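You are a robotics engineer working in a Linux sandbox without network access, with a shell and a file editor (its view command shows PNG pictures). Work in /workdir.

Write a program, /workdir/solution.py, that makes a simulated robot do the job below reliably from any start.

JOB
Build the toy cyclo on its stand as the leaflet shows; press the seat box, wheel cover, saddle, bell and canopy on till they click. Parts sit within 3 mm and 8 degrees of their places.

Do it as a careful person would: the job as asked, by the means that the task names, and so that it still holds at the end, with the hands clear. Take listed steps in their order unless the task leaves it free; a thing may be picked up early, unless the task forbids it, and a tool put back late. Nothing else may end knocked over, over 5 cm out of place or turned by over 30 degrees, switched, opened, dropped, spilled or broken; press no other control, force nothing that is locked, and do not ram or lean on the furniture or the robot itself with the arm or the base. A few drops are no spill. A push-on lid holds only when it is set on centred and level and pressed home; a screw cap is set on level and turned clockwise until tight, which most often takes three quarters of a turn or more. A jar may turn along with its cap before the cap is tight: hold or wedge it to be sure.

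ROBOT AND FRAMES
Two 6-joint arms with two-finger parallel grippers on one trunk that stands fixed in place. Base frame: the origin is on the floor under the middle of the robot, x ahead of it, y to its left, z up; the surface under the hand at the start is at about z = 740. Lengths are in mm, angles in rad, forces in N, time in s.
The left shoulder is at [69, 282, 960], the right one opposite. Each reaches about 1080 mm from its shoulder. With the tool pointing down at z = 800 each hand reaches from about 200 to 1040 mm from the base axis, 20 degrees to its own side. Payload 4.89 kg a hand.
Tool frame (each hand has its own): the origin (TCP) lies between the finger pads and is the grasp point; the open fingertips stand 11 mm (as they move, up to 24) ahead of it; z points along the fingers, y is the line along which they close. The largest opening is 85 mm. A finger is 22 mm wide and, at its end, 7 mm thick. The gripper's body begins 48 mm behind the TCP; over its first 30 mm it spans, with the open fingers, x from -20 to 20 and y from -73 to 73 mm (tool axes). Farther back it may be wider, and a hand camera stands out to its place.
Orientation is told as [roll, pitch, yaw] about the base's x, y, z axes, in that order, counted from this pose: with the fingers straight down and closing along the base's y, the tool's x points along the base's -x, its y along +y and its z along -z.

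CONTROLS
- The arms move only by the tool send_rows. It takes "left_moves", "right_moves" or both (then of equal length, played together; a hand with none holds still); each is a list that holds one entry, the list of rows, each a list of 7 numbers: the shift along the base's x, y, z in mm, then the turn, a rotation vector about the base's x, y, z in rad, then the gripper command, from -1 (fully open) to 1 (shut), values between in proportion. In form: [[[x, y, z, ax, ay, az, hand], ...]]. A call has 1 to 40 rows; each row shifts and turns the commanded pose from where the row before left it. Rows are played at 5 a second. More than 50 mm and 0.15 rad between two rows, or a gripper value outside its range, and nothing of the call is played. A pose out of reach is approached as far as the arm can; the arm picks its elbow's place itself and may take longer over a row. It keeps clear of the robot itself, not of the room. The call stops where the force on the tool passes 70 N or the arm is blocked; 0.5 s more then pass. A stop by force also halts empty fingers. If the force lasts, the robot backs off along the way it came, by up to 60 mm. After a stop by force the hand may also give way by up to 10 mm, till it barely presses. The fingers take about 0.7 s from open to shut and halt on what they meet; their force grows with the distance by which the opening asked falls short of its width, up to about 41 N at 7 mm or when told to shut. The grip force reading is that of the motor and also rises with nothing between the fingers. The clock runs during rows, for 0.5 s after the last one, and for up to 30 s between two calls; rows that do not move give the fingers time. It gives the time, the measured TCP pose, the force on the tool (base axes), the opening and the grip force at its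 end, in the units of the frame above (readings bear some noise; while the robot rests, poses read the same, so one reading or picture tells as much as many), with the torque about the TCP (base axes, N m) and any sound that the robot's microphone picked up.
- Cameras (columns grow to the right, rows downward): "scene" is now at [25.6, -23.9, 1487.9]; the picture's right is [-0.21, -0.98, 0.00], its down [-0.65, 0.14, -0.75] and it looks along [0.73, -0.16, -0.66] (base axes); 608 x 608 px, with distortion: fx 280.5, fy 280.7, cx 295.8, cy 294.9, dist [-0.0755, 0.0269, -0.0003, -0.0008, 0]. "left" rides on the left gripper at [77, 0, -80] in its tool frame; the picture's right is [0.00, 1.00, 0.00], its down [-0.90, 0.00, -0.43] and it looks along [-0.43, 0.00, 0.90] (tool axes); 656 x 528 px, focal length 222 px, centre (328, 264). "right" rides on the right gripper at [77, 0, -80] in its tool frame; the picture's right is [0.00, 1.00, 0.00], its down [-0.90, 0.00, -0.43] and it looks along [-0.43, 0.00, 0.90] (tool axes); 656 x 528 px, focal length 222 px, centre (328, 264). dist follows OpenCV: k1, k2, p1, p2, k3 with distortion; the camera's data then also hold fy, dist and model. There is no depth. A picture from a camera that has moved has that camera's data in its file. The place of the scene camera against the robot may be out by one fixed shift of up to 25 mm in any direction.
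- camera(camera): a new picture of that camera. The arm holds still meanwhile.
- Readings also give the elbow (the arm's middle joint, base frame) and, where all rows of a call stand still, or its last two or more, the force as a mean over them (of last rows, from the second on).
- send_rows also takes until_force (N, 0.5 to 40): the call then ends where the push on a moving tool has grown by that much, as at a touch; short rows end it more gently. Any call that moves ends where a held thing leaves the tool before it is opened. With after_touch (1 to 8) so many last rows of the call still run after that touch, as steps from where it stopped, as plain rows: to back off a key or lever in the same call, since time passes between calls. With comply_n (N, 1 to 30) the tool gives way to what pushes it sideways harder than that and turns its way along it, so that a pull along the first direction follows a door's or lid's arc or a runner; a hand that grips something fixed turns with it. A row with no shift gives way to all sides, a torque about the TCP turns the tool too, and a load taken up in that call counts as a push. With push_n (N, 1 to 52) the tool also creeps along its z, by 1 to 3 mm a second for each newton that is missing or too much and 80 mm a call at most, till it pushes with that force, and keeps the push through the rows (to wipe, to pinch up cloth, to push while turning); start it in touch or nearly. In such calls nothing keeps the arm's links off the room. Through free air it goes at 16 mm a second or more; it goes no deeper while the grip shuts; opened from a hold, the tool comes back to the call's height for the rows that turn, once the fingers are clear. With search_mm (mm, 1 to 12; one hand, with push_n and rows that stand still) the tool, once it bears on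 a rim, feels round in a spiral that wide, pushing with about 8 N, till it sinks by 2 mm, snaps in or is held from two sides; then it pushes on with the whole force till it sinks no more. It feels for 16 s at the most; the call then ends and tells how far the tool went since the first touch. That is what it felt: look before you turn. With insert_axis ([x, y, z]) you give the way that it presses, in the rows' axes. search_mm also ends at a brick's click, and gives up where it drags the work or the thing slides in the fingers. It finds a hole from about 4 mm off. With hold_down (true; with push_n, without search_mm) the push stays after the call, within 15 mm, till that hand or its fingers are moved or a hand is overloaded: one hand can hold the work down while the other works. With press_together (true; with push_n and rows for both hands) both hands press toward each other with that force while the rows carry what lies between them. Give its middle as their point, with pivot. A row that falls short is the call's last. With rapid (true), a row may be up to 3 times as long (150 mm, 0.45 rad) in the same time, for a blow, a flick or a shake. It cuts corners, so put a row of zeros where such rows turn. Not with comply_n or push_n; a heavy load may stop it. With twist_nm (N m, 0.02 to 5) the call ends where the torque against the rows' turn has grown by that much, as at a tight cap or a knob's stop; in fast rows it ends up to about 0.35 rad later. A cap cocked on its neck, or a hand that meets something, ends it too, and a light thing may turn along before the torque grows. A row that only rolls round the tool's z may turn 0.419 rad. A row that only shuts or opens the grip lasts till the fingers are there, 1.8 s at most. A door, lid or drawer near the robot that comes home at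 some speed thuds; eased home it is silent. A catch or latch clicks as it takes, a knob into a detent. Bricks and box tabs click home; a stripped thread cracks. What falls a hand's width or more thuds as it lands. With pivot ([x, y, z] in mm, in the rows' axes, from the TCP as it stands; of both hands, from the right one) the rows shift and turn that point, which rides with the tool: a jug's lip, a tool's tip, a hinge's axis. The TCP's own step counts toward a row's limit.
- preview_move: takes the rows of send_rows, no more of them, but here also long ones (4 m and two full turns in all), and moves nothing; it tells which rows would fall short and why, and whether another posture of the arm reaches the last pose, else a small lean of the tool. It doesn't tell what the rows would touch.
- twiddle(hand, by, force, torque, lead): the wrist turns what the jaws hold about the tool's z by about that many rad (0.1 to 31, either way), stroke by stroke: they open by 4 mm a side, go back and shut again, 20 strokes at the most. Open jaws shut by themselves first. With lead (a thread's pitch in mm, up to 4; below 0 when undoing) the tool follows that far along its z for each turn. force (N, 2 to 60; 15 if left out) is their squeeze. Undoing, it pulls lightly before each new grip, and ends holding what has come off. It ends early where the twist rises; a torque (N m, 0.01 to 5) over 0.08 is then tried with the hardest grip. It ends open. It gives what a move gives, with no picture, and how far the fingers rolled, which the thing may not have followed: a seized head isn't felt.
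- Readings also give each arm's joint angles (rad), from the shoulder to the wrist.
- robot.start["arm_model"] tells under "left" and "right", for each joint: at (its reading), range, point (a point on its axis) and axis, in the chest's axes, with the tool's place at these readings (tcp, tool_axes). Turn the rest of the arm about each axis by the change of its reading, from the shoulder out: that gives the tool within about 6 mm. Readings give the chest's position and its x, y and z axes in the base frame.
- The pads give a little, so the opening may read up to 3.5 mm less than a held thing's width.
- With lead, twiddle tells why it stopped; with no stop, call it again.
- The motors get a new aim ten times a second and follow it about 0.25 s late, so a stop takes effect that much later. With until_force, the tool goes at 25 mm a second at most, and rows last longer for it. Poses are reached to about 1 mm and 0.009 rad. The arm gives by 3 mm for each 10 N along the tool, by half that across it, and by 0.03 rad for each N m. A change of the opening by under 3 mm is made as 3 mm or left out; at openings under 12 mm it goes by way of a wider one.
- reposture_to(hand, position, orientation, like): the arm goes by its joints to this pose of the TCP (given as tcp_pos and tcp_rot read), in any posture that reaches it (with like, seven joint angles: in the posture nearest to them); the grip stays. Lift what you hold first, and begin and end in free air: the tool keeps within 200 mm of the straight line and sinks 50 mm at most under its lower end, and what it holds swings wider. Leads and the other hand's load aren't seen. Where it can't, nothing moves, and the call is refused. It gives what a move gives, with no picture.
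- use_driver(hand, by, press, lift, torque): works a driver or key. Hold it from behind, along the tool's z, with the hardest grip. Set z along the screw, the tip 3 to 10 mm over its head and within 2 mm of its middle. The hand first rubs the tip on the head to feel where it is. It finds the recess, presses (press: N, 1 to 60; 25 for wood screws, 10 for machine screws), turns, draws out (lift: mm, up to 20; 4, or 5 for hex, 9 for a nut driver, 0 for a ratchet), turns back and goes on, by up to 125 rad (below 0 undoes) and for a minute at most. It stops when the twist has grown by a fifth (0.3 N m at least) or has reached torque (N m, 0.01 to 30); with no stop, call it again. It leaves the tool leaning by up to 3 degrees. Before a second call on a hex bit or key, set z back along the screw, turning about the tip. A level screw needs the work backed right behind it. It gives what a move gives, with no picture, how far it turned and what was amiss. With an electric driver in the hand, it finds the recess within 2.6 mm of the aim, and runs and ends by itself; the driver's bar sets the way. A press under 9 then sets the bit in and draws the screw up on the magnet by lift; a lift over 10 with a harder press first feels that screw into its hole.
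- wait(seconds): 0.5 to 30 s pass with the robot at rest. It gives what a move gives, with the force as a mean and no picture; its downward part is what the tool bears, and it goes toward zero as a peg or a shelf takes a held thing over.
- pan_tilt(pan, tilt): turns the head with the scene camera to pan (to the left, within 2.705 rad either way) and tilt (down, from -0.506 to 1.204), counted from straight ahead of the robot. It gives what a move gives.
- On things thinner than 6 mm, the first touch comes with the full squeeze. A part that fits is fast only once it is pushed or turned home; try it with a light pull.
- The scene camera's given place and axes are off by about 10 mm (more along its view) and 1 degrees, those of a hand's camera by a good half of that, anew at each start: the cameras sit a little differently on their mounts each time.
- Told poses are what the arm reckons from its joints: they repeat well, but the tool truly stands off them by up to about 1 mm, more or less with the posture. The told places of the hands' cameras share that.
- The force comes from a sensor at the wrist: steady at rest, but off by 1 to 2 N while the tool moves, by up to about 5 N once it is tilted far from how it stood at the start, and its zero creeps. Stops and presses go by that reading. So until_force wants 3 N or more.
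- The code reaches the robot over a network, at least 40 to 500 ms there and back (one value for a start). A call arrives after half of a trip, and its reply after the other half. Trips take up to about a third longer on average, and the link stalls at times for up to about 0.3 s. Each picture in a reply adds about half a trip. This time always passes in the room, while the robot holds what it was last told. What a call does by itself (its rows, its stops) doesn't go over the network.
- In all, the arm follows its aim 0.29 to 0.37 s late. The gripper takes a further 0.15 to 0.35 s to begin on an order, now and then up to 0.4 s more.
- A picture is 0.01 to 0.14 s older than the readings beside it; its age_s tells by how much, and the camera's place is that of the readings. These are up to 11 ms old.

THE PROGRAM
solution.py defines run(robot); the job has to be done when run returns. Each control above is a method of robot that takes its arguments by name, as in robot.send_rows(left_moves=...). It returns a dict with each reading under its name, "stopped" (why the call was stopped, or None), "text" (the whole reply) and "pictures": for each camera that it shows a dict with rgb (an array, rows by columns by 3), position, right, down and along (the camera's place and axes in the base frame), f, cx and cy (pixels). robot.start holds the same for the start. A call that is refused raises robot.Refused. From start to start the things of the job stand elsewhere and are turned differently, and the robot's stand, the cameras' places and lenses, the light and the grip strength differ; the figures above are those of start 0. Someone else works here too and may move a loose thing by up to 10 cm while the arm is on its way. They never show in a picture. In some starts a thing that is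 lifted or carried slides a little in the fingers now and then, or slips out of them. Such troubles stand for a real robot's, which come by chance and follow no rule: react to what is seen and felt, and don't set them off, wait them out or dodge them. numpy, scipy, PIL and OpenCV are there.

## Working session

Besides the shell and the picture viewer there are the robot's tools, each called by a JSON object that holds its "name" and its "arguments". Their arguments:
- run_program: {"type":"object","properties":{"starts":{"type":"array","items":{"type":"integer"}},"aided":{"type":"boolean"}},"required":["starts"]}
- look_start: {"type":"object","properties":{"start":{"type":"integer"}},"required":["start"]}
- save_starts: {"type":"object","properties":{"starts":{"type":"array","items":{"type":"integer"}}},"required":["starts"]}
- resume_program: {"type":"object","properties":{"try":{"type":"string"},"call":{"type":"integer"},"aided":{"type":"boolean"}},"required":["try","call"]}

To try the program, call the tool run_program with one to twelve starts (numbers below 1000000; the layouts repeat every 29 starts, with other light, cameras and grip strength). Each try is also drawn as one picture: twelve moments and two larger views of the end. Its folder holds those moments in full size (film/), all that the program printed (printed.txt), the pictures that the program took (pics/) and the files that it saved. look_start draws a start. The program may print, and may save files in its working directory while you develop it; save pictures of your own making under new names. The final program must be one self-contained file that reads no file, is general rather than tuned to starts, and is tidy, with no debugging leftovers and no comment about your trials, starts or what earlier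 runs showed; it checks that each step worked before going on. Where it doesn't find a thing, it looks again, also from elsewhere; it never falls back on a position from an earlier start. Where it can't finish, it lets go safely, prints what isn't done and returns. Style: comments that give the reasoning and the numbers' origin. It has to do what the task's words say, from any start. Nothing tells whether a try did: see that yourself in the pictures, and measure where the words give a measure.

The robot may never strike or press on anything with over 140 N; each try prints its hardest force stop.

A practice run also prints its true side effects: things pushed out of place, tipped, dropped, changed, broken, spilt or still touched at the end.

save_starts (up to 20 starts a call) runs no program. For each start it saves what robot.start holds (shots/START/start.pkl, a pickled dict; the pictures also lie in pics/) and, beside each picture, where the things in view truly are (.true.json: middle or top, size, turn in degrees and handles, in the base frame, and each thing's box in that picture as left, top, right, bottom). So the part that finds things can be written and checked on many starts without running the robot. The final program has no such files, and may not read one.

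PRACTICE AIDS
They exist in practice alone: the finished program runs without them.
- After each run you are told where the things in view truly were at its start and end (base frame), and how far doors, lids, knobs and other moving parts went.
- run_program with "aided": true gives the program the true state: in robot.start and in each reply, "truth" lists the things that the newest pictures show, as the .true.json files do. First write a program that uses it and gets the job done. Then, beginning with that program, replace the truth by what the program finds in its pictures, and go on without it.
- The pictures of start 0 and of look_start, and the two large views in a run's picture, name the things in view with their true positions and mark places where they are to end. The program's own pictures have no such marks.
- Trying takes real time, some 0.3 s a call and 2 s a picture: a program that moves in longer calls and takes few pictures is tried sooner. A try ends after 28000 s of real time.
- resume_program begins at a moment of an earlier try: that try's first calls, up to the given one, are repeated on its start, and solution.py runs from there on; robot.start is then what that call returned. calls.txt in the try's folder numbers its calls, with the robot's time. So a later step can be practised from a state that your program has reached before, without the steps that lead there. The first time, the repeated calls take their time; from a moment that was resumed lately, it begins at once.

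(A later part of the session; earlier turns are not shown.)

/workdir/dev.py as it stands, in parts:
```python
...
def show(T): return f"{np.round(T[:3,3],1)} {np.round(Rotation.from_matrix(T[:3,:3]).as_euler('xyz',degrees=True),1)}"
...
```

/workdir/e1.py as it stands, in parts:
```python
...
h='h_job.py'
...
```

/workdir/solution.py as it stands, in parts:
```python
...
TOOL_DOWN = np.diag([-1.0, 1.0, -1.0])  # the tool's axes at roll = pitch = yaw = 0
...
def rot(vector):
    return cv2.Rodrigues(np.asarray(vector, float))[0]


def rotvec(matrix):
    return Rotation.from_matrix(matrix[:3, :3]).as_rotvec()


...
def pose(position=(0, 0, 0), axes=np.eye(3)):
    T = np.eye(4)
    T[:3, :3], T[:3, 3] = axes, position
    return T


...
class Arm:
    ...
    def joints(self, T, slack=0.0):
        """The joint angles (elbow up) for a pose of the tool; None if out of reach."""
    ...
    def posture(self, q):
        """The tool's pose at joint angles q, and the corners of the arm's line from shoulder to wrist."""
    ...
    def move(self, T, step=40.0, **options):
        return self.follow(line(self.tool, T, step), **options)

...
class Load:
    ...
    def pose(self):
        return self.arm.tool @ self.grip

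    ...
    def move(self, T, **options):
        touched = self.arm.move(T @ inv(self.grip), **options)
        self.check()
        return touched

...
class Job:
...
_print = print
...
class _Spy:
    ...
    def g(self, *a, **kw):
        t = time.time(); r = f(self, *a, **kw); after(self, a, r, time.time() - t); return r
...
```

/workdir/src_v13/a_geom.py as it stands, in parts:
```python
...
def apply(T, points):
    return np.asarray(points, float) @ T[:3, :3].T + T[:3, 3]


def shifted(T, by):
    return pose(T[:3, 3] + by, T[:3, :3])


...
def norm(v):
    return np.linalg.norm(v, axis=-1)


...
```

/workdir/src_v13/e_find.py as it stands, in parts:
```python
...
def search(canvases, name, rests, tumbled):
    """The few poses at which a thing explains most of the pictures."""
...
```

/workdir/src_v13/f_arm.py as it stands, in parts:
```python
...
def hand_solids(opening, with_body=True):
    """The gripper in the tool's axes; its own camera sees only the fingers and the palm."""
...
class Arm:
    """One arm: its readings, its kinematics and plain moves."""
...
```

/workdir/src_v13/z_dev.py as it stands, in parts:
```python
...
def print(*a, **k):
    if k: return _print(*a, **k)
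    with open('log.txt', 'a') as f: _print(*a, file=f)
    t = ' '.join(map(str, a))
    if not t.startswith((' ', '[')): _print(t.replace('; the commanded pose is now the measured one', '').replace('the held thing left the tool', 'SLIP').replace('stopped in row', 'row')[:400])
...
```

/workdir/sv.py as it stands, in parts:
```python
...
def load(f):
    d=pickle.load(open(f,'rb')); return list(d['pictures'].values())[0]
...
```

{"name": "resume_program", "arguments": {"try": "056_start167", "call": 254}}

```text
start 167: the program crashed; ended at 646 s after 3 calls; force stops 0; side effects: none; picture: runs/057_start167/film.png
truly, at the start (base frame, mm): cyclo frame middle [925.0, 169.0, 753.0], turned 4.0 degrees; front wheel pair middle [965.0, 275.0, 786.0], turned -90.0 degrees; pedal crank middle [775.0, 276.0, 786.0], turned -90.0 degrees; single wheel middle [860.0, 276.0, 786.0], turned -90.0 degrees; footrest middle [648.0, -122.0, 760.0], turned 83.0 degrees; handlebar middle [811.0, -507.0, 784.0], turned -109.0 degrees; seat pad middle [743.0, -344.0, 748.0], turned -25.0 degrees; backrest middle [611.0, -198.0, 784.0], turned -1.0 degrees; seat box middle [940.0, -354.0, 759.0], turned 65.0 degrees; wheel cover middle [928.0, -212.0, 761.0], turned -95.0 degrees; saddle middle [931.0, -493.0, 753.0], turned 147.0 degrees; bell middle [985.0, -268.0, 748.0], turned 175.0 degrees; canopy middle [934.0, 5.0, 749.0], turned 177.0 degrees
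truly, at the end (base frame, mm): cyclo frame middle [820.0, -94.0, 797.0], turned -90.0 degrees; front wheel pair middle [819.0, -17.0, 795.0], turned -90.0 degrees; pedal crank middle [820.0, -122.0, 795.0], turned 90.0 degrees; single wheel middle [821.0, -212.0, 795.0], turned 90.0 degrees; footrest middle [819.0, 44.0, 820.0], turned -90.0 degrees; handlebar middle [811.0, -507.0, 784.0], turned -109.0 degrees; seat pad middle [743.0, -344.0, 748.0], turned -25.0 degrees; backrest middle [611.0, -198.0, 784.0], turned -1.0 degrees; seat box middle [820.0, -19.0, 819.0], turned -90.0 degrees; wheel cover middle [821.0, -212.0, 821.0], turned -90.0 degrees; saddle middle [724.0, 144.0, 774.0], turned 135.0 degrees; bell middle [985.0, -268.0, 748.0], turned 175.0 degrees; canopy middle [680.0, 0.0, 749.0], turned 90.0 degrees
3  0.63 1.32 2.03 1.76 0.95]
    [731.9 116.8 932.7] [ 179.2    9.6 -135.3] [0.29 0.63 1.31 2.01 1.73 1.07]
    [730.3 115.6 935.5] [-179.7    7.7 -128.1] [0.28 0.62 1.3  1.98 1.69 1.19]
    [728.6 114.4 938.7] [-179.1    5.7 -121.1] [0.28 0.62 1.29 1.95 1.66 1.3 ]
    [726.8 113.2 942.2] [-179.     3.7 -114. ] [0.27 0.62 1.28 1.92 1.63 1.42]
    [725.  111.9 945.9] [-179.3    1.8 -106.9] [0.26 0.62 1.27 1.9  1.6  1.54]
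    [723.2 110.6 950. ] [180.    0.  -99.8] [0.25 0.61 1.26 1.87 1.57 1.65]
    [723.2 110.6 950. ] [-180.     0.   -99.8] [0.25 0.61 1.26 1.87 1.57 1.65]
PREVIEW left hand would fall short: row 4 (row 4: the arm would meet the robot's body; short by 24.0 mm and 0.0 rad; another posture of the arm reaches the last pose)
REPLY time_s: 645.2
left_tcp_pos: [711.9, 135.4, 925.8]
left_tcp_rot: [0.002, 1.049, -2.349]
left_contact_force: [-2.3, -0.5, -0.9]
left_ft_torque: [0.07, -0.23, -0.19]
left_grip_width: 58.1
left_finger_force: 0.0
left_joint angles: [0.508, 0.723, 0.0, 1.625, 2.786, 2.557, -2.082]
left_elbow: [302.0, 276.8, 1279.1]
left hand out of reach, approached as far as the arm can: row 4 (row 4: the arm would meet the robot's body; short by 24.0 mm and 0.0 rad)
right_tcp_pos: [399.7, -489.8, 1059.3]
right_tcp_rot: [0.0, -0.004, -0.004]
right_contact_force: [0.3, -0.5, -0.3]
right_ft_torque: [0.08, 0.04, 0.02]
right_grip_width: 85.3
right_finger_force: 0.1
right_joint angles: [-0.6, -0.412, 0.0, 2.105, 1.696, 1.569, -0.599]
right_elbow: [-76.0, -318.2, 1349.8]
left joints allow a turn about the tool's z of: [0.873, -5.061]
chest position: [0.1, 0.2, 960.1]
chest axes: [[1.0, 0.0, 0.0], [0.0, 1.0, 0.0], [0.0, 0.0, 1.0]]
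head pan, tilt: [-0.133, 0.641]
Traceback (most recent call last):
  File "solution.py", line 2380, in run
    j.look_at(arm, point, 190, 1.4)
    ~~~~~~~~~^^^^^^^^^^^^^^^^^^^^^^
  File "solution.py", line 1547, in look_at
    return [arm.look()]
            ~~~~~~~~^^
  File "solution.py", line 2267, in g
    t = time.time(); r = f(self, *a, **kw); after(self, a, r, time.time() - t); return r
                                            ~~~~~^^^^^^^^^^^^^^^^^^^^^^^^^^^^^
  File "solution.py", line 2270, in _looked
    view.n = _spy.n
             ^^^^^^
AttributeError: 'NoneType' object has no attribute 'n'
```

```bash
cd /workdir; head -16 runs/057_start167/printed.txt | cut -c1-250; python - <<'EOF'
import pickle,glob,numpy as np
f=sorted(glob.glob('/workdir/shots/*/start.pkl'))[0]; d=pickle.load(open(f,'rb')); print(f, d.keys()); m=d['arm_model']['left']
for k,v in m.items(): print(k, np.round(v,3).tolist() if not isinstance(v,str) else v)
EOF
cat > short.py <<'EOF'
# moves whose end fell short of the rows, from the saved tracks
import glob,sys,numpy as np
for f in sorted(glob.glob('/workdir/runs/0[3-9]*/track.txt')):
    last={}; out=[]
    for l in open(f):
        w=l.split(); n,side,stop,push=int(w[0]),w[1],int(w[2]),int(w[3]); d=np.array(w[4:7],float); p=np.array(w[7:10],float)
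        if side in last and not stop and not push and np.linalg.norm(p-last[side]-d)>5: out.append(f"{n}{side[0]}:{np.linalg.norm(p-last[side]-d):.0f}")
        last[side]=p
    if out: print(f.split('/')[-2],' '.join(out[:14]))
EOF
python short.py
```

```text
[0.508, 0.883, 0.0, 1.623, 2.948, 2.557, -2.084] [712.0, 135.5, 835.8] [0.002, 1.049, -2.349] mine [ 0.51  0.88  1.62  2.95  2.56 -2.08]
range [[-2.96706, 2.96706], [-1.65806, 1.95477], [0.0, 0.0], [0.03491, 2.86234], [-1.15192, 4.76475], [-2.96706, 2.96706], [-3.05433, 3.05433]]
    [712.  135.5 864.4] [179.9 -60.1  45.4] [ 0.51  0.83  1.63  2.9   2.56 -2.08]
    [712.  135.5 892.9] [179.9 -60.1  45.4] [ 0.51  0.78  1.63  2.85  2.56 -2.08]
    [712.  135.5 921.4] [179.9 -60.1  45.4] [ 0.51  0.73  1.62  2.79  2.56 -2.08]
    [712.  135.5 950. ] [179.9 -60.1  45.4] [ 0.51  0.68  1.62  2.74  2.56 -2.08]
    [715.9 135.  946.9] [169.8 -57.8  57.2] [ 0.5   0.68  1.6   2.71  2.53 -1.96]
    [719.6 134.5 943.9] [161.6 -54.5  67.4] [ 0.49  0.68  1.59  2.68  2.5  -1.85]
    [722.9 134.  941.1] [155.2 -50.5  76. ] [ 0.48  0.68  1.58  2.66  2.47 -1.73]
    [726.  133.5 938.4] [150.3 -46.1  83.3] [ 0.48  0.68  1.57  2.63  2.44 -1.61]
    [728.8 133.  935.8] [146.8 -41.5  89.7] [ 0.47  0.67  1.56  2.6   2.4  -1.5 ]
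    [731.2 132.6 933.4] [144.2 -36.6  95.4] [ 0.46  0.67  1.55  2.58  2.37 -1.38]
    [733.5 132.1 931.1] [142.5 -31.7 100.7] [ 0.45  0.67  1.54  2.55  2.34 -1.26]
    [735.4 131.6 929. ] [141.4 -26.7 105.7] [ 0.44  0.67  1.53  2.52  2.31 -1.15]
    [737.1 131.1 927.1] [141.  -21.9 110.5] [ 0.44  0.66  1.51  2.49  2.28 -1.03]
    [738.5 130.6 925.4] [141.  -17.1 115.3] [ 0.43  0.66  1.5   2.47  2.25 -0.91]
/workdir/shots/0/start.pkl dict_keys(['stopped', 'text', 'time_s', 'left_tcp_pos', 'left_tcp_rot', 'left_contact_force', 'left_ft_torque', 'left_grip_width', 'left_finger_force', 'left_joint angles', 'left_elbow', 'right_tcp_pos', 'right_tcp_rot', 'right_contact_force', 'right_ft_torque', 'right_grip_width', 'right_finger_force', 'right_joint angles', 'right_elbow', 'chest position', 'chest axes', 'head pan, tilt', 'pictures', 'arm_model'])
at [-0.067, 0.327, 0.0, 1.512, 1.84, 1.571, -0.067]
range [[-2.967, 2.967], [-1.658, 1.955], [0.0, 0.0], [0.035, 2.862], [-1.152, 4.765], [-2.967, 2.967], [-3.054, 3.054]]
point [[60.0, 420.0, 0.0], [69.2, 282.3, 0.0], [69.2, 282.3, 0.0], [196.6, 422.1, 402.5], [573.7, 447.3, 298.5], [582.2, 320.6, 298.5], [682.1, 327.3, 198.6]]
axis [[0.0, 0.0, -1.0], [-0.067, 0.998, 0.0], [0.0, 0.0, 0.0], [-0.067, 0.998, 0.0], [0.067, -0.998, 0.0], [0.998, 0.067, 0.001], [-0.001, -0.001, 1.0]]
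031_start87 143r:8 175r:9 176l:12 241r:10 309r:5
031_start88 138r:12 193r:14 194l:12 258r:8 324r:5
031_start89 141l:10 177r:10 178l:11
031_start90 169r:10 170l:11 234r:11 303r:7
031_start91 158r:10 192r:14 193l:12 321r:6
031_start92 189r:9 190l:13 225r:12 321r:8
031_start93 138r:5 172r:10 173l:11 354r:12 487r:7
031_start94 143r:12 176r:15 177l:12 266l:7
032_start100 322l:9 378r:15 379l:13 483r:10
032_start95 333r:11
032_start97 206r:12 240r:10 241l:15 418r:11 507r:6
032_start98 234r:11 266r:10 267l:15 453r:6
032_start99 142r:10 221r:9 222l:14 238r:24 239l:12 255r:24 256l:13 310r:10 311l:12 430r:7
037_start96 222r:5
038_start95 447r:10 448l:14
039_start98 571r:6 703r:28 718r:29 732r:8 733r:8 743r:29 758r:29 773r:29 834r:29 849r:28 864r:28
042_start98 700r:24 701l:22
043_start103 137r:7 176r:8 177l:12
043_start105 156r:10 221r:13 222l:13
043_start106 133r:10 173r:8 174l:12 238r:9 305r:6
043_start109 174r:11 214r:15 215l:15 249r:36 303r:8 370r:8
043_start110 138r:7 178r:13 179l:13
043_start111 208r:15 209l:15
043_start112 135r:9 176l:35 178l:60 180l:60 182l:59 184l:60 186l:59 188l:59 190l:60 192l:60 194l:59 196l:60 198l:60
043_start114 153r:9 193r:13 194l:13 260r:7
044_start104 136r:6 176r:9 177l:14 242r:9
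044_start107 169r:10 170l:12 234r:8 302r:8
044_start108 154r:5 195r:10 196l:13 277r:10 354r:6
044_start110 130r:7 171r:10 172l:11 236r:10
044_start112 131r:6 172r:10 173l:13 236r:8 301r:6
044_start113 132r:15 173r:14 174l:11 239r:5 305r:8
044_start115 153r:10 203r:10 204l:11 333r:5
044_start116 132r:6 172r:10 173l:11 239r:10
046_start117 130r:6 170r:10 171l:15 235r:8
046_start118 190r:13 191l:13
046_start119 173r:6 229r:9 230l:14 302r:6
046_start120 130r:7 170r:14 171l:14
046_start121 196l:5 271r:9 272l:13 334r:7 708r:11 719r:10 730r:10
046_start122 170r:10 171l:14 243r:9
046_start123 132r:6 173r:10 174l:15 262l:5 327r:6
046_start124 130r:6 172r:15 173l:16 235r:8 321r:8
050_start125 181r:13 182l:16 269r:7
050_start126 182r:5 222r:14 223l:15 269r:9
050_start127 151r:12 190r:10 191l:17 272r:11
050_start128 212r:9 213l:15 296r:10 400r:8
050_start129 130r:11 180r:10 181l:16 255r:10
050_start130 129r:8 186r:10 187l:16 252r:9 319r:9
050_start131 130r:7 170r:9 171l:17 259r:11 326r:6
050_start132 227r:10 267r:13 268l:14 320r:8 350r:7
052_start141 130r:8 193r:14 194l:15 262r:11 380r:7
052_start142 140r:6 180r:14 181l:14 244r:11 312r:6
052_start143 154r:10 195r:13 196l:15
052_start144 175r:7 176l:14 240r:6 306r:6
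052_start145 133r:10 173r:9 174l:15 237r:5
052_start146 141r:7 180r:10 181l:15 249r:8 313r:6
052_start147 187r:12 188l:13 318r:7
052_start148 130r:6 173r:14 174l:13 242r:7
053_start149 188r:10 229r:14 230l:15 320r:6
053_start150 128r:8 169r:14 170l:13 233r:9 321r:6
053_start151 130r:11 171r:13 172l:13 234r:6
053_start152 131r:12 170r:11 171l:14 259l:6 354r:8
053_start154 133r:14 173r:13 174l:17 278r:13
053_start155 184r:14 185l:16
053_start156 136r:9 176r:10 177l:17 269r:12 360r:6
054_start153 98l:5
055_start157 130r:6 172r:9 173l:15 235r:6 298r:6
055_start158 134r:6 175r:14 176l:16 243r:9
055_start159 133r:12 173r:10 174l:16 239r:11 303r:6
055_start160 131r:9 171r:15 172l:16 259r:5 324r:9
055_start161 172r:8 173l:14 237r:6
055_start162 133r:10 173r:8 174l:14
055_start163 154r:7 219r:13 220l:15 303r:6
055_start164 178r:9 179l:14 240r:5 303r:5
056_start165 177r:14 178l:16 239r:8
056_start166 146r:5 187r:14 188l:16 253r:10 357r:5
056_start167 151r:6 190r:11 191l:18 255l:36 257l:36 259l:60 261l:491 263l:491 265l:491 267l:491 269l:491 271l:491 273l:491 275l:473
056_start168 130r:5 171r:9 172l:14 204r:117 205r:72 233r:7 234r:18 273r:10
056_start169 148r:10 210r:9 211l:15 325r:10
056_start170 130r:5 172r:10 173l:15 263r:6 349r:6
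056_start171 133r:10 173r:13 174l:13 242r:11 309r:8
056_start172 151r:7 191r:9 192l:14 345r:10 417r:6Traceback (most recent call last):
  File "<stdin>", line 3, in <module>
    return _wrapfunc(a, 'round', decimals=decimals, out=out)
    return _wrapit(obj, method, *args, **kwds)
    result = getattr(arr, method)(*args, **kwds)
numpy._core._exceptions._UFuncOutputCastingError: Cannot cast ufunc 'multiply' output from dtype('float64') to dtype('bool') with casting rule 'same_kind'
```

```bash
cd /workdir; awk '($1>=198 && $1<=208) || ($1>=230 && $1<=236)' runs/056_start168/track.txt | cut -c1-110; grep -n "" runs/056_start168/log.txt | cut -c1-200 | sed -n 10,22p; echo; awk '($1>=170 && $1<=180)' runs/043_start112/track.txt | cut -c1-110; echo;  awk '($1>=700 && $1<=704)' runs/039_start98/track.txt | cut -c1-110; echo; awk '($1>=705 && $1<=709)' runs/046_start121/track.txt | cut -c1-110; echo; awk '($1>=245 && $1<=250)' runs/043_start109/track.txt | cut -c1-110
```

```text
198 right 0 0 0.947 -3.949 -20.307 417.5 -257.1 820.3 -1.2 -2.0 -2.4 30.0
199 right 0 0 2.493 -9.749 -48.99 419.8 -266.5 773.8 -1.4 -3.1 -2.0 30.0
201 right 0 0 -0.469 -0.202 -2.017 419.7 -266.5 773.7 -1.3 -3.3 -2.0 30.0
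202 right 0 0 0.0 0.0 0.0 419.7 -266.5 773.7 -0.7 -2.8 -1.6 9.9
203 right 0 0 0.0 0.0 29.0 419.6 -266.6 801.6 -0.7 -2.5 -3.2 9.9
204 right 0 0 48.538 0.351 106.913 419.7 -266.4 802.1 -1.0 -3.1 -2.6 9.9
205 right 0 0 0.0 0.0 -100.0 420.1 -266.5 774.3 -1.3 -2.9 -2.1 9.9
207 right 1 0 47.685 0.169 15.158 447.2 -266.3 782.4 0.4 0.3 0.3 9.9
208 right 1 0 20.585 -0.031 -4.442 450.3 -266.3 783.1 0.2 1.5 -0.3 9.9
230 right 0 0 14.91 126.131 47.529 436.0 -101.8 847.9 -0.2 -3.2 -3.8 44.1
231 right 0 0 -25.231 26.469 -13.39 411.4 -74.6 833.7 -1.0 -3.1 -3.0 44.1
233 right 0 0 0.411 -0.074 -17.925 411.2 -74.9 823.0 -1.0 -3.3 -3.1 44.1
234 right 0 0 0.611 0.226 -18.725 411.0 -74.8 822.1 -0.9 -3.8 -2.6 44.1
235 right 0 0 0.0 0.0 0.0 411.0 -74.8 822.1 -1.2 -3.4 -2.8 63.8
236 right 0 0 0.0 0.0 70.0 411.1 -75.0 892.3 0.1 -4.0 -4.1 63.8
10:   HEARD 170 snap 22
11:[172] footrest: left FINAL w=53.6 open 74/74 tilt 0/0 cost 1.5 at [765. -97.] (0.2s)
12:   [188] grip [-0.36  0.1  -0.  ] [-0.1  -0.4   0.07] shift [-0.06 -0.55  0.8 ] sup 0.35/30 0.33/33 0.04/-29 0.03/-39 0.06/-18 0.01/-29 of 49
13:[193] saddle: right via [ 453.4 -251.6  740. ] [   0.    0. -135.] w=10 open 30/30 tilt 39/53 cost 10.6 at [ 460. -262.] (0.7s)
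14:   [207] touch 5 N at [  4.68 -12.13 -10.67]
15:[210] saddle: right FINAL w=43.2 open 63/63 tilt 0/0 cost 0.9 at [ 453. -252.] (0.0s)
16:   [213] find saddle (1 views, 1, 0s) area 0.35 edges 0.26/97 [ 448.4 -260.9  740. ] [ -0.    0.  134.4] mid [ 450. -262.  774.] {}
17:saddle: the saddle isn't where it was
18:   [220] find saddle (3 views, 6, 1s) area 0.90 edges 0.67/267 [ 472.2 -269.6  753. ] [  90.    -9.9 -125.2] mid [ 446. -248.  753.] {}
19:[220] saddle: right via [430.  -72.8 740. ] [ 0.  0. 90.] w=43.2 open 63/63 tilt 31/60 cost 7.2 at [ 472. -270.] (0.3s)
20:   [223] find saddle (1 views, 6t, 1s) area 0.90 edges 0.67/146 [ 470.7 -269.7  750.9] [  86.2  -11.2 -125.5] mid [ 445. -248.  753.] {}
21:[236] saddle: right FINAL w=43.2 open 63/63 tilt 0/0 cost 0.9 at [430. -73.] (0.0s)
22:   [252] touch 4 N at [ 0.29 -0.    7.05]

170 left 0 0 0.0 0.0 60.0 400.2 489.6 1359.4 -0.4 -0.4 -0.7 0.0
171 left 0 0 0.0 0.0 0.0 400.3 489.7 1359.4 -0.5 -0.1 -0.5 0.0
172 left 0 0 0.0 0.0 60.0 400.5 489.7 1419.3 -0.3 -0.4 -0.3 0.0
173 left 0 0 0.0 0.0 0.0 400.8 489.9 1419.7 -0.1 -0.1 -0.5 0.0
174 left 0 0 0.0 0.0 60.0 400.3 489.8 1479.8 -0.9 -0.3 -0.1 0.0
175 left 0 0 0.0 0.0 0.0 400.5 489.8 1479.7 -0.4 0.1 -0.8 0.0
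176 left 0 0 0.0 0.0 60.0 400.3 490.2 1504.9 -0.5 -0.1 -0.7 0.0
177 left 0 0 0.0 0.0 0.0 400.2 490.2 1504.7 -0.4 0.2 -0.7 0.0
178 left 0 0 0.0 0.0 60.0 400.2 490.2 1504.7 -0.5 0.1 -0.5 0.0
179 left 0 0 0.0 0.0 0.0 400.2 490.2 1504.7 -0.6 0.4 -0.6 0.0
180 left 0 0 0.0 0.0 60.0 400.0 490.1 1505.2 -0.4 -0.1 -0.3 0.0

700 right 0 1 0.0 0.0 0.0 771.3 -130.0 920.1 -1.8 -0.9 39.6 0.0
701 right 0 1 0.0 0.0 0.0 771.8 -129.3 919.8 -3.4 -1.5 52.3 0.0
702 right 0 1 0.0 0.0 0.0 771.8 -129.3 919.8 -3.4 -1.8 52.2 0.0
703 right 0 0 0.0 0.0 60.0 769.8 -130.3 951.9 1.0 0.1 -2.3 0.0
704 right 0 0 0.0 0.0 0.0 769.8 -130.3 951.9 0.9 0.1 -2.3 84.7

705 right 0 1 0.0 0.0 0.0 572.0 19.5 914.6 -1.0 -0.6 13.0 15.6
706 right 0 1 0.0 0.0 0.0 572.0 19.5 914.6 -1.1 -0.9 14.6 15.6
707 right 0 1 0.0 0.0 0.0 572.2 19.6 914.5 -1.4 -1.4 22.9 15.6
708 right 0 0 -0.395 -1.069 22.97 571.2 17.6 926.7 -0.1 -0.4 -0.5 15.6

245 right 0 0 0.0 0.0 0.0 916.6 -519.1 770.7 -0.1 0.4 0.4 38.1
246 right 0 0 0.0 0.0 29.0 916.6 -519.2 799.9 -0.4 0.5 -0.3 38.1
247 right 1 0 -71.887 252.739 123.748 916.4 -518.1 919.0 -0.1 -0.3 -0.1 8.1
248 right 0 0 0.0 0.0 0.0 916.5 -518.2 919.0 -0.3 -0.2 0.4 0.0
249 right 0 0 9.874 -6.259 69.017 919.9 -521.1 952.6 -0.2 0.2 0.2 0.0
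250 right 0 0 0.0 0.0 0.0 919.7 -521.1 952.7 0.2 0.3 0.2 85.1
```

```bash
cd /workdir; cat > ex.py <<'EOF'
def run(robot):
    j = Job(robot); g = np.random.default_rng(1); out = []
    for arm in j.arms[::-1]: arm.move(arm.home)
    for arm in j.arms:
        arm.move(pose((600, arm.outside * 330, 1080), TOOL_DOWN))
        q0 = arm.joints(arm.tool)
        for k in range(220 if arm.side == 'left' else 60):
            q = q0.copy()
            q[3] = g.uniform(0.3, 3.9); q[4] = g.choice([g.uniform(0.5, 1.0), g.uniform(2.0, 2.64), g.uniform(2.0, 2.64), g.uniform(0.5, 2.64)]); q[5] = g.uniform(-2.97, 2.97)
            mid = q0.copy(); mid[5] = q[5]
            qs = np.vstack([np.linspace(q0, mid, 7)[1:], np.linspace(mid, q, 35)[1:]])
            poses = [arm.posture(x)[0] for x in qs]
            rows = [[*map(float, np.r_[B[:3, 3] - A[:3, 3], rotvec(B[:3, :3] @ A[:3, :3].T)]), -1.0] for A, B in itertools.pairwise([arm.tool] + poses)]
            try: d = robot.preview_move(**{arm.side + '_moves': [rows]})
            except robot.Refused as e: _print('refused', e); continue
            out.append((arm.side, qs, d['text']))
            if k < 3: _print({a: b for a, b in d.items() if a != 'pictures'})
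        arm.move(arm.home)
    pickle.dump(out, open('previews.pkl', 'wb'))
EOF
cat src/[a-z]_*.py ex.py > solution.py
```

```text
(no output)
```

{"name": "run_program", "arguments": {"starts": [167], "aided": true}}

```text
start 167: the program ran to its end; ended at 92 s after 286 calls; force stops 0; side effects: none; picture: runs/058_start167/film.png
truly, at the start (base frame, mm): cyclo frame middle [925.0, 169.0, 753.0], turned 4.0 degrees; front wheel pair middle [965.0, 275.0, 786.0], turned -90.0 degrees; pedal crank middle [775.0, 276.0, 786.0], turned -90.0 degrees; single wheel middle [860.0, 276.0, 786.0], turned -90.0 degrees; footrest middle [648.0, -122.0, 760.0], turned 83.0 degrees; handlebar middle [811.0, -507.0, 784.0], turned -109.0 degrees; seat pad middle [743.0, -344.0, 748.0], turned -25.0 degrees; backrest middle [611.0, -198.0, 784.0], turned -1.0 degrees; seat box middle [940.0, -354.0, 759.0], turned 65.0 degrees; wheel cover middle [928.0, -212.0, 761.0], turned -95.0 degrees; saddle middle [931.0, -493.0, 753.0], turned 147.0 degrees; bell middle [985.0, -268.0, 748.0], turned 175.0 degrees; canopy middle [934.0, 5.0, 749.0], turned 177.0 degrees
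truly, at the end (base frame, mm): cyclo frame middle [925.0, 169.0, 753.0], turned 4.0 degrees; front wheel pair middle [965.0, 275.0, 786.0], turned -90.0 degrees; pedal crank middle [775.0, 276.0, 786.0], turned -90.0 degrees; single wheel middle [860.0, 276.0, 786.0], turned -90.0 degrees; footrest middle [648.0, -122.0, 760.0], turned 83.0 degrees; handlebar middle [811.0, -507.0, 784.0], turned -109.0 degrees; seat pad middle [743.0, -344.0, 748.0], turned -25.0 degrees; backrest middle [611.0, -198.0, 784.0], turned -1.0 degrees; seat box middle [940.0, -354.0, 759.0], turned 65.0 degrees; wheel cover middle [928.0, -212.0, 761.0], turned -95.0 degrees; saddle middle [931.0, -493.0, 753.0], turned 147.0 degrees; bell middle [985.0, -268.0, 748.0], turned 175.0 degrees; canopy middle [934.0, 5.0, 749.0], turned 177.0 degrees
 'tilt': 0, 'foot_top_z': [740.0, 778.0]}, {'name': 'wheel cover', 'centre': [928.0, -212.0, 761.0], 'size': [94.0, 47.0, 43.0], 'yaw': -95.0, 'tilt': 0, 'foot_top_z': [740.0, 782.0]}, {'name': 'saddle', 'centre': [931.0, -493.0, 753.0], 'size': [44.0, 30.0, 68.0], 'yaw': 147.0, 'tilt': 90, 'foot_top_z': [734.0, 772.0]}, {'name': 'bell', 'centre': [985.0, -268.0, 748.0], 'size': [18.0, 18.0, 16.0], 'yaw': 175.0, 'tilt': 0, 'foot_top_z': [740.0, 756.0]}, {'name': 'canopy', 'centre': [934.0, 5.0, 749.0], 'size': [82.0, 54.0, 19.0], 'yaw': 177.0, 'tilt': 0, 'foot_top_z': [740.0, 759.0]}]}
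{'stopped': None, 'text': 'every row is in reach', 'every row is in reach': '', 'truth': [{'name': 'cyclo frame', 'centre': [925.0, 169.0, 753.0], 'size': [303.0, 54.0, 26.0], 'yaw': 4.0, 'tilt': 0, 'foot_top_z': [740.0, 766.0]}, {'name': 'front wheel pair', 'centre': [965.0, 275.0, 786.0], 'size': [80.0, 110.0, 80.0], 'yaw': -90.0, 'tilt': 15, 'foot_top_z': [737.0, 835.0]}, {'name': 'pedal crank', 'centre': [775.0, 276.0, 786.0], 'size': [40.0, 68.0, 28.0], 'yaw': -90.0, 'tilt': 15, 'foot_top_z': [767.0, 805.0]}, {'name': 'single wheel', 'centre': [860.0, 276.0, 786.0], 'size': [80.0, 40.0, 80.0], 'yaw': -90.0, 'tilt': 15, 'foot_top_z': [737.0, 835.0]}, {'name': 'footrest', 'centre': [648.0, -122.0, 760.0], 'size': [40.0, 54.0, 40.0], 'yaw': 83.0, 'tilt': 0, 'foot_top_z': [740.0, 780.0]}, {'name': 'handlebar', 'centre': [811.0, -507.0, 784.0], 'size': [20.0, 84.0, 89.0], 'yaw': -109.0, 'tilt': 0, 'foot_top_z': [740.0, 829.0]}, {'name': 'seat pad', 'centre': [743.0, -344.0, 748.0], 'size': [50.0, 50.0, 17.0], 'yaw': -25.0, 'tilt': 0, 'foot_top_z': [740.0, 757.0]}, {'name': 'backrest', 'centre': [611.0, -198.0, 784.0], 'size': [19.0, 54.0, 89.0], 'yaw': -1.0, 'tilt': 0, 'foot_top_z': [740.0, 829.0]}, {'name': 'seat box', 'centre': [940.0, -354.0, 759.0], 'size': [68.0, 54.0, 38.0], 'yaw': 65.0, 'tilt': 0, 'foot_top_z': [740.0, 778.0]}, {'name': 'wheel cover', 'centre': [928.0, -212.0, 761.0], 'size': [94.0, 47.0, 43.0], 'yaw': -95.0, 'tilt': 0, 'foot_top_z': [740.0, 782.0]}, {'name': 'saddle', 'centre': [931.0, -493.0, 753.0], 'size': [44.0, 30.0, 68.0], 'yaw': 147.0, 'tilt': 90, 'foot_top_z': [734.0, 772.0]}, {'name': 'bell', 'centre': [985.0, -268.0, 748.0], 'size': [18.0, 18.0, 16.0], 'yaw': 175.0, 'tilt': 0, 'foot_top_z': [740.0, 756.0]}, {'name': 'canopy', 'centre':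 [934.0, 5.0, 749.0], 'size': [82.0, 54.0, 19.0], 'yaw': 177.0, 'tilt': 0, 'foot_top_z': [740.0, 759.0]}]}
```

```bash
cd /workdir; cat > t60.py <<'EOF'
from dev import *
import re,collections
class R: start=pickle.load(open('/workdir/shots/0/start.pkl','rb'))
arms={s:Arm(R,s,[]) for s in('left','right')}
D=pickle.load(open(glob.glob('runs/058_start167/previews.pkl')[0],'rb'))
c=collections.Counter(re.sub(r'[\d.]+','#',t)[:200] for s,q,t in D)
for k,v in c.most_common(12): print(v,k)
print([t for s,q,t in D if 'every' not in t][:2])
free=[];hit=[]
for s,qs,t in D:
    m=re.search(r'row (\d+)',t)
    k=int(m.group(1))-1 if m else len(qs)
    free+=[(s,q) for q in qs[:k]]
    if m: hit.append((s,qs[k],t))
print(len(free),len(hit))
for s,q,t in sorted(hit,key=lambda h:h[1][3])[::3]: print(s[0],q[3:],t[t.index('('):][:70])
pickle.dump((free,hit),open('fh.pkl','wb'))
EOF
python t60.py
```

```text
276 every row is in reach
1 left hand would fall short: row # (row #: the arm would meet the robot's body; short by # mm and # rad; no clear posture reaches the last pose from here; it does with the tool turned by [-#, #, #] rad
1 left hand would fall short: row #, #, # (row #: the arm would meet the robot's body; short by # mm and # rad; no clear posture reaches the last pose from here; it does with the tool turned by [#, -#, 
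1 left hand would fall short: row #, # (row #: the arm would meet the robot's body; short by # mm and # rad; no clear posture reaches the last pose from here; it does with the tool turned by [#, #, #] r
1 left hand would fall short: row #, # (row #: the arm would meet the robot's body; short by # mm and # rad; no clear posture reaches the last pose from here; it does with the tool turned by [-#, #, #] 
["left hand would fall short: row 40 (row 40: the arm would meet the robot's body; short by 12.0 mm and 0.052 rad; no clear posture reaches the last pose from here; it does with the tool turned by [-0.157, 0.122, 0.175] rad about the base axes)", "left hand would fall short: row 38, 39, 40 (row 38: the arm would meet the robot's body; short by 12.0 mm and 0.052 rad; no clear posture reaches the last pose from here; it does with the tool turned by [0.244, -0.07, 0.087] rad about the base axes)"]
11192 4
l [ 1.78  2.59 -2.08] (row 39: the arm would meet the robot's body; short by 7.0 mm and 0.03
l [ 2.84  2.59 -1.89] (row 40: the arm would meet the robot's body; short by 12.0 mm and 0.0
```

```bash
cd /workdir; cat > t61.py <<'EOF'
from dev import *
class R: start=pickle.load(open('/workdir/shots/0/start.pkl','rb'))
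arms={s:Arm(R,s,[]) for s in('left','right')}
free,hit=pickle.load(open('fh.pkl','rb'))
cam=hand_solids(85)[-2].corners
def d(arm,q):
    T,c=arm.posture(q); p=apply(T,cam); a,b=c[2],c[3]; t=np.clip((p-a)@(b-a)/norm(b-a)**2,0,1); return norm(p-a-t[:,None]*(b-a)).min()
if __name__=='__main__':
    print('hit',[(q.round(2),round(d(arms[s],q))) for s,q,t in hit])
    print('free',np.sort([d(arms[s],q) for s,q in free])[:12])
    print('167',d(arms['left'],np.array([0.508, 0.723, 1.625, 2.786, 2.557, -2.082])), arms['left'].posture(np.array([0.508, 0.723, 1.625, 2.786, 2.557, -2.082]))[1])
    for run,n in (('056_start168',200),('056_start168',206),('056_start168',232)):
        L=pickle.load(open(f'runs/{run}/look{n}.pkl','rb')); arm=arms[L['side']]; T=L['tool']
        if n==200: T=shifted(T,28*Z)
        q=arm.joints(T,0.4); print(n,show(T),q,round(d(arm,q))); print(arm.posture(q)[1].round())
EOF
python t61.py
```

```text
hit [(array([-0.08,  0.11,  1.62,  2.84,  2.59, -1.89]), 101), (array([-0.08,  0.11,  1.62,  2.7 ,  2.58, -2.33]), 119), (array([-0.08,  0.11,  1.62,  1.78,  2.59, -2.08]), 108), (array([-0.08,  0.11,  1.62,  2.44,  2.59, -1.76]), 96)]
free [17.49 18.63 19.4  19.61 19.84 19.86 20.17 21.59 21.77 21.86 21.99 22.44]
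167 109.86107425035908 [[  -4.99  302.81  960.  ]
 [ 240.7   166.03 1278.67]
 [ 305.88  283.12 1278.67]
 [ 550.04  147.19 1003.78]
 [ 484.85   30.1  1003.78]
 [ 564.03  -13.98 1046.22]]
200 [ 419.8 -266.5  801.8] [-167.6   37.1 -160.3] [ 0.1   0.62  2.79  4.08  1.64 -0.2 ] 146
[[  47. -287.  960.]
 [ 293. -263. 1306.]
 [ 306. -396. 1306.]
 [ 203. -406.  928.]
 [ 190. -273.  928.]
 [ 268. -265.  990.]]
206 [ 420.1 -266.5  774.3] [-167.6   37.1 -159.8] [ 0.09  0.79  2.77  4.24  1.62 -0.21] 146
[[  48. -287.  960.]
 [ 350. -260. 1258.]
 [ 362. -393. 1258.]
 [ 203. -407.  900.]
 [ 191. -274.  900.]
 [ 268. -267.  963.]]
232 [411.4 -74.6 833.7] [-179.8   60.   179.8] [0.82 0.75 2.4  4.02 2.26 0.49] 126
[[ -38. -329.  960.]
 [ 161. -117. 1271.]
 [ 259. -208. 1271.]
 [ 255. -212.  879.]
 [ 158. -120.  879.]
 [ 202.  -73.  955.]]
```

```bash
cd /workdir; cat > ex.py <<'EOF'
def run(robot):
    j = Job(robot); g = np.random.default_rng(2); out = []
    for arm in j.arms[::-1]: arm.move(arm.home)
    for arm in j.arms:
        arm.move(pose((600, arm.outside * 330, 1000), TOOL_DOWN))
        q0 = arm.joints(arm.tool); k = 0
        while k < (700 if arm.side == 'left' else 300):
            p = (g.uniform(280, 520) if k % 3 == 0 else g.uniform(300, 980), arm.outside * g.uniform(-330, 680), g.uniform(760, 1060))
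            T = pose(p, rot(g.uniform(0.3 if k % 3 < 2 else 0, 1.15) * (rot(g.uniform(0, 7) * Z) @ X)) @ rot(g.uniform(0, 7) * Z) @ TOOL_DOWN)
            q = arm.joints(T, 0.05)
            if q is None or k % 3 == 1 and 0.75 < q[4] < 2.4 or arm.posture(q)[1][:, 2].min() < 810: continue
            k += 1
            mid = q0.copy(); mid[5] = q[5]
            qs = np.vstack([np.linspace(q0, mid, 7)[1:], np.linspace(mid, q, 35)[1:]])
            poses = [arm.posture(x)[0] for x in qs]
            rows = [[*map(float, np.r_[B[:3, 3] - A[:3, 3], rotvec(B[:3, :3] @ A[:3, :3].T)]), -1.0] for A, B in itertools.pairwise([arm.tool] + poses)]
            try: d = robot.preview_move(**{arm.side + '_moves': [rows]})
            except robot.Refused as e: continue
            out.append((arm.side, qs, d['text']))
        arm.move(arm.home)
    pickle.dump(out, open('previews.pkl', 'wb'))
EOF
cat src/[a-z]_*.py ex.py > solution.py
```

```text
(no output)
```

{"name": "run_program", "arguments": {"starts": [167], "aided": true}}

```text
start 167: the program ran to its end; ended at 292 s after 1006 calls; force stops 0; side effects: none; picture: runs/059_start167/film.png
truly, at the start (base frame, mm): cyclo frame middle [925.0, 169.0, 753.0], turned 4.0 degrees; front wheel pair middle [965.0, 275.0, 786.0], turned -90.0 degrees; pedal crank middle [775.0, 276.0, 786.0], turned -90.0 degrees; single wheel middle [860.0, 276.0, 786.0], turned -90.0 degrees; footrest middle [648.0, -122.0, 760.0], turned 83.0 degrees; handlebar middle [811.0, -507.0, 784.0], turned -109.0 degrees; seat pad middle [743.0, -344.0, 748.0], turned -25.0 degrees; backrest middle [611.0, -198.0, 784.0], turned -1.0 degrees; seat box middle [940.0, -354.0, 759.0], turned 65.0 degrees; wheel cover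 middle [928.0, -212.0, 761.0], turned -95.0 degrees; saddle middle [931.0, -493.0, 753.0], turned 147.0 degrees; bell middle [985.0, -268.0, 748.0], turned 175.0 degrees; canopy middle [934.0, 5.0, 749.0], turned 177.0 degrees
truly, at the end (base frame, mm): cyclo frame middle [925.0, 169.0, 753.0], turned 4.0 degrees; front wheel pair middle [965.0, 275.0, 786.0], turned -90.0 degrees; pedal crank middle [775.0, 276.0, 786.0], turned -90.0 degrees; single wheel middle [860.0, 276.0, 786.0], turned -90.0 degrees; footrest middle [648.0, -122.0, 760.0], turned 83.0 degrees; handlebar middle [811.0, -507.0, 784.0], turned -109.0 degrees; seat pad middle [743.0, -344.0, 748.0], turned -25.0 degrees; backrest middle [611.0, -198.0, 784.0], turned -1.0 degrees; seat box middle [940.0, -354.0, 759.0], turned 65.0 degrees; wheel cover middle [928.0, -212.0, 761.0], turned -95.0 degrees; saddle middle [931.0, -493.0, 753.0], turned 147.0 degrees; bell middle [985.0, -268.0, 748.0], turned 175.0 degrees; canopy middle [934.0, 5.0, 749.0], turned 177.0 degrees
```

```bash
cd /workdir; cat > t60.py <<'EOF'
from dev import *
import re,collections
class R: start=pickle.load(open('/workdir/shots/0/start.pkl','rb'))
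arms={s:Arm(R,s,[]) for s in('left','right')}
D=sum((pickle.load(open(f,'rb')) for f in glob.glob('runs/05[89]_start167/previews.pkl')),[])
c=collections.Counter((s,(re.search(r'\(row \d+: ([^;]*)',t) or [0,t])[1]) for s,q,t in D)
for k,v in c.most_common(12): print(v,k)
free=[];hit=[]
for s,qs,t in D:
    m=re.search(r'row (\d+)',t)
    k=int(m.group(1))-1 if m else len(qs)
    free+=[(s,q) for q in qs[:k]]
    if m: hit.append((s,qs[k],t))
pickle.dump((free,hit),open('fh.pkl','wb'))
import matplotlib; matplotlib.use('Agg'); import matplotlib.pyplot as plt
def feat(L):
    out=[]
    for s,q,*_ in L:
        T,c=arms[s].posture(q); c=c*(1,arms[s].outside,1); out.append(np.r_[q,c[3],c[4],c[5]])
    return np.array(out)
F,H=feat(free),feat(hit); pickle.dump((F,H),open('FH.pkl','wb'))
fig,ax=plt.subplots(2,3,figsize=(15,9)); N='q1 q2 q3 q4 q5 q6 c3x c3y c3z c4x c4y c4z c5x c5y c5z'.split()
for a,(i,k) in zip(ax.flat,((5,4),(3,4),(2,3),(7,6),(10,9),(13,12))):
    a.plot(F[:,i],F[:,k],'.',ms=1,c='gray'); a.scatter(H[:,i],H[:,k],c=np.where(H[:,4]>2.4,'r','b'),s=12,zorder=3); a.set_xlabel(N[i]); a.set_ylabel(N[k])
plt.tight_layout(); plt.savefig('v/a.png',dpi=75)
EOF
rm -f v/a.png; python t60.py
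```

```text
889 ('left', 'every row is in reach')
349 ('right', 'every row is in reach')
23 ('left', "the arm would meet the robot's body")
8 ('left', 'the arm would meet the other arm')
7 ('right', "the arm would meet the robot's body")
4 ('right', 'the arm would meet the other arm')Traceback (most recent call last):
  File "/workdir/t60.py", line 15, in <module>
    import matplotlib; matplotlib.use('Agg'); import matplotlib.pyplot as plt
    ^^^^^^^^^^^^^^^^^
ModuleNotFoundError: No module named 'matplotlib'
```

```bash
cd /workdir; cat > t62.py <<'EOF'
from dev import *
class R: start=pickle.load(open('/workdir/shots/0/start.pkl','rb'))
arms={s:Arm(R,s,[]) for s in('left','right')}
free,hit=pickle.load(open('fh.pkl','rb'))
def feat(L):
    out=[]
    for s,q,*_ in L:
        T,c=arms[s].posture(q); c=c*(1,arms[s].outside,1); out.append(np.r_[q,c[3],c[4],c[5]])
    return np.array(out)
body=[h for h in hit if 'body' in h[2][:120]]
F,H=feat(free),feat(body); pickle.dump((F,H),open('FH.pkl','wb'))
for h,b in sorted(zip(H,body),key=lambda a:a[0][4]): print(b[0][0],h[:6].round(2),h[6:].round().astype(int))
EOF
python t62.py
```

```text
l [-0.72  0.31  2.82  2.98  0.69 -0.48] [163 509 972 251 408 972 325 473 957]
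l [-1.05  0.45  2.79  3.44  0.78 -0.43] [133 547 953 249 480 953 298 565 974]
l [-1.9  -0.43  2.71  1.43  0.82 -2.17] [  22  534 1093  149  577 1093  127  640 1018]
r [0.24 0.03 2.79 3.19 1.26 2.79] [ 194  388 1014  163  257 1014  253  235 1051]
l [-0.83 -0.3   2.79  2.83  1.65 -2.54] [ 134  502 1054  234  411 1054  297  481 1087]
r [-0.52 -0.16  2.8   3.28  1.88 -1.56] [ 165  480 1035  231  363 1035  301  403 1095]
l [-0.53 -0.1   2.79  3.67  1.98  1.71] [ 171  485 1030  239  369 1030  287  397 1113]
l [ 0.68  0.9   2.33  3.91  2.36 -0.92] [291 233 834 207 129 834 267  80 896]
l [0.11 0.83 2.77 4.   2.39 2.1 ] [198 404 895 183 271 895 275 261 934]
l [1.19 0.91 1.91 3.35 2.45 0.16] [ 230   -6  848  106  -56  848  138 -136  898]
r [ 0.33  0.69  2.79  3.54  2.49 -1.22] [192 375 918 148 248 918 242 215 924]
l [ 0.53  0.74  2.8   4.08  2.56 -0.32] [178 352 912 110 236 912 184 193 963]
l [-0.32  0.27  2.11  2.4   2.57  1.06] [ 424  539 1085  466  411 1085  561  442 1087]
r [ 0.18  0.92  0.93  1.97  2.57 -2.26] [ 763  292 1110  739  160 1110  836  142 1122]
l [-0.22  0.75  1.54  2.26  2.57 -2.1 ] [ 630  544 1012  659  413 1012  756  435 1009]
l [-0.08  0.11  1.62  2.7   2.58 -2.33] [ 492  454 1322  503  321 1322  559  325 1405]
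l [-0.26  0.64  1.64  2.94  2.58  1.01] [ 593  561 1045  627  431 1045  704  451 1106]
l [0.72 0.73 1.37 2.07 2.58 0.65] [ 529   13 1080  441  -89 1080  516 -154 1076]
r [-0.12  0.41  2.56  2.71  2.58  0.66] [294 448 964 311 315 964 406 327 938]
l [0.48 0.27 1.94 2.14 2.58 1.3 ] [ 439  222 1136  377  103 1136  465   57 1129]
r [ 0.8   0.79  1.66  1.84  2.59 -2.39] [ 444   22  958  347  -71  958  404 -130  901]
l [-0.08  0.11  1.62  2.84  2.59 -1.89] [ 492  454 1322  503  321 1322  547  324 1412]
l [-0.08  0.11  1.62  2.44  2.59 -1.76] [ 492  454 1322  503  321 1322  578  327 1388]
l [-0.08  0.11  1.62  1.78  2.59 -2.08] [ 492  454 1322  503  321 1322  602  329 1327]
l [-0.12  0.37  2.58  3.05  2.6  -2.38] [287 446 972 303 313 972 402 324 982]
l [-0.35 -0.09  2.28  2.    2.6  -1.75] [ 324  516 1155  369  390 1155  462  423 1135]
l [-0.08  0.53  2.31  2.43  2.61  0.56] [391 445 952 401 312 952 493 319 912]
l [1.15 0.61 2.22 3.42 2.62 0.86] [207  88 936  84  34 936 118 -42 992]
r [ 0.25  1.03  0.75  1.5   2.63 -1.88] [ 784  232 1099  750  102 1099  843   78 1071]
l [0.87 1.   0.83 1.79 2.63 1.39] [ 534 -145 1087  432 -231 1087  496 -308 1083]
```

```bash
cd /workdir; python - <<'EOF'
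import pickle,numpy as np
np.set_printoptions(precision=2,suppress=True,linewidth=170)
F,H=pickle.load(open('FH.pkl','rb'))
print('free max elbow',np.sort(F[:,2])[-8:],'free max q5',np.sort(F[:,4])[-8:], 'share q5>2.56',(F[:,4]>2.56).sum())
r=np.hypot(F[:,9],F[:,10])
for z0,z1 in((800,860),(860,920),(920,1000),(1000,1100),(1100,1400)):
    m=(F[:,11]>z0)&(F[:,11]<z1); i=np.argsort(r[m])[:4]; print(z0,z1,[F[m][k,9:12].round().astype(int).tolist() for k in i], 'min x at |y|<200',np.sort(F[m&(abs(F[:,10])<200),9])[:3].round())
EOF
grep -n "limits\|slack" src/*.py
```

```text
free max elbow [2.76 2.76 2.76 2.77 2.77 2.77 2.79 2.79] free max q5 [2.66 2.66 2.66 2.66 2.67 2.67 2.67 2.67] share q5>2.56 148
800 860 [[125, -57, 859], [220, 127, 840], [234, 125, 847], [248, 124, 854]] min x at |y|<200 [125. 220. 234.]
860 920 [[94, 80, 911], [109, 76, 917], [121, 71, 918], [145, -58, 870]] min x at |y|<200 [ 94.  96. 109.]
920 1000 [[93, -19, 948], [100, 31, 943], [111, -20, 956], [109, -41, 957]] min x at |y|<200 [65. 79. 93.]
1000 1100 [[137, -32, 1011], [146, -1, 1001], [152, -28, 1053], [105, 113, 1043]] min x at |y|<200 [59. 71. 84.]
1100 1400 [[81, 9, 1179], [97, 9, 1181], [113, 9, 1182], [129, 10, 1184]] min x at |y|<200 [ 81.  97. 111.]
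src/f_arm.py:74:        self.limits = np.delete(model["range"], 2, 0) + (0.08, -0.08)
src/f_arm.py:75:        self.limits[2, 0], self.limits[4] = 0.35, (0.5, np.pi - 0.5)
src/f_arm.py:92:    def joints(self, T, slack=0.0):
src/f_arm.py:104:        if abs(cosine) >= 1 + 0.1 * slack:
src/f_arm.py:112:        return q if (q > self.limits[:, 0] - slack).all() and (q < self.limits[:, 1] + slack).all() else None
src/f_arm.py:127:        q = self.joints(T, slack=0.4)
src/f_arm.py:142:        a, b = self.joints(A, slack=0.4), self.joints(B, slack=0.4)
src/g_plan.py:248:            return next((U for U in above if arm.joints(U, slack=0.03) is not None), None)
```

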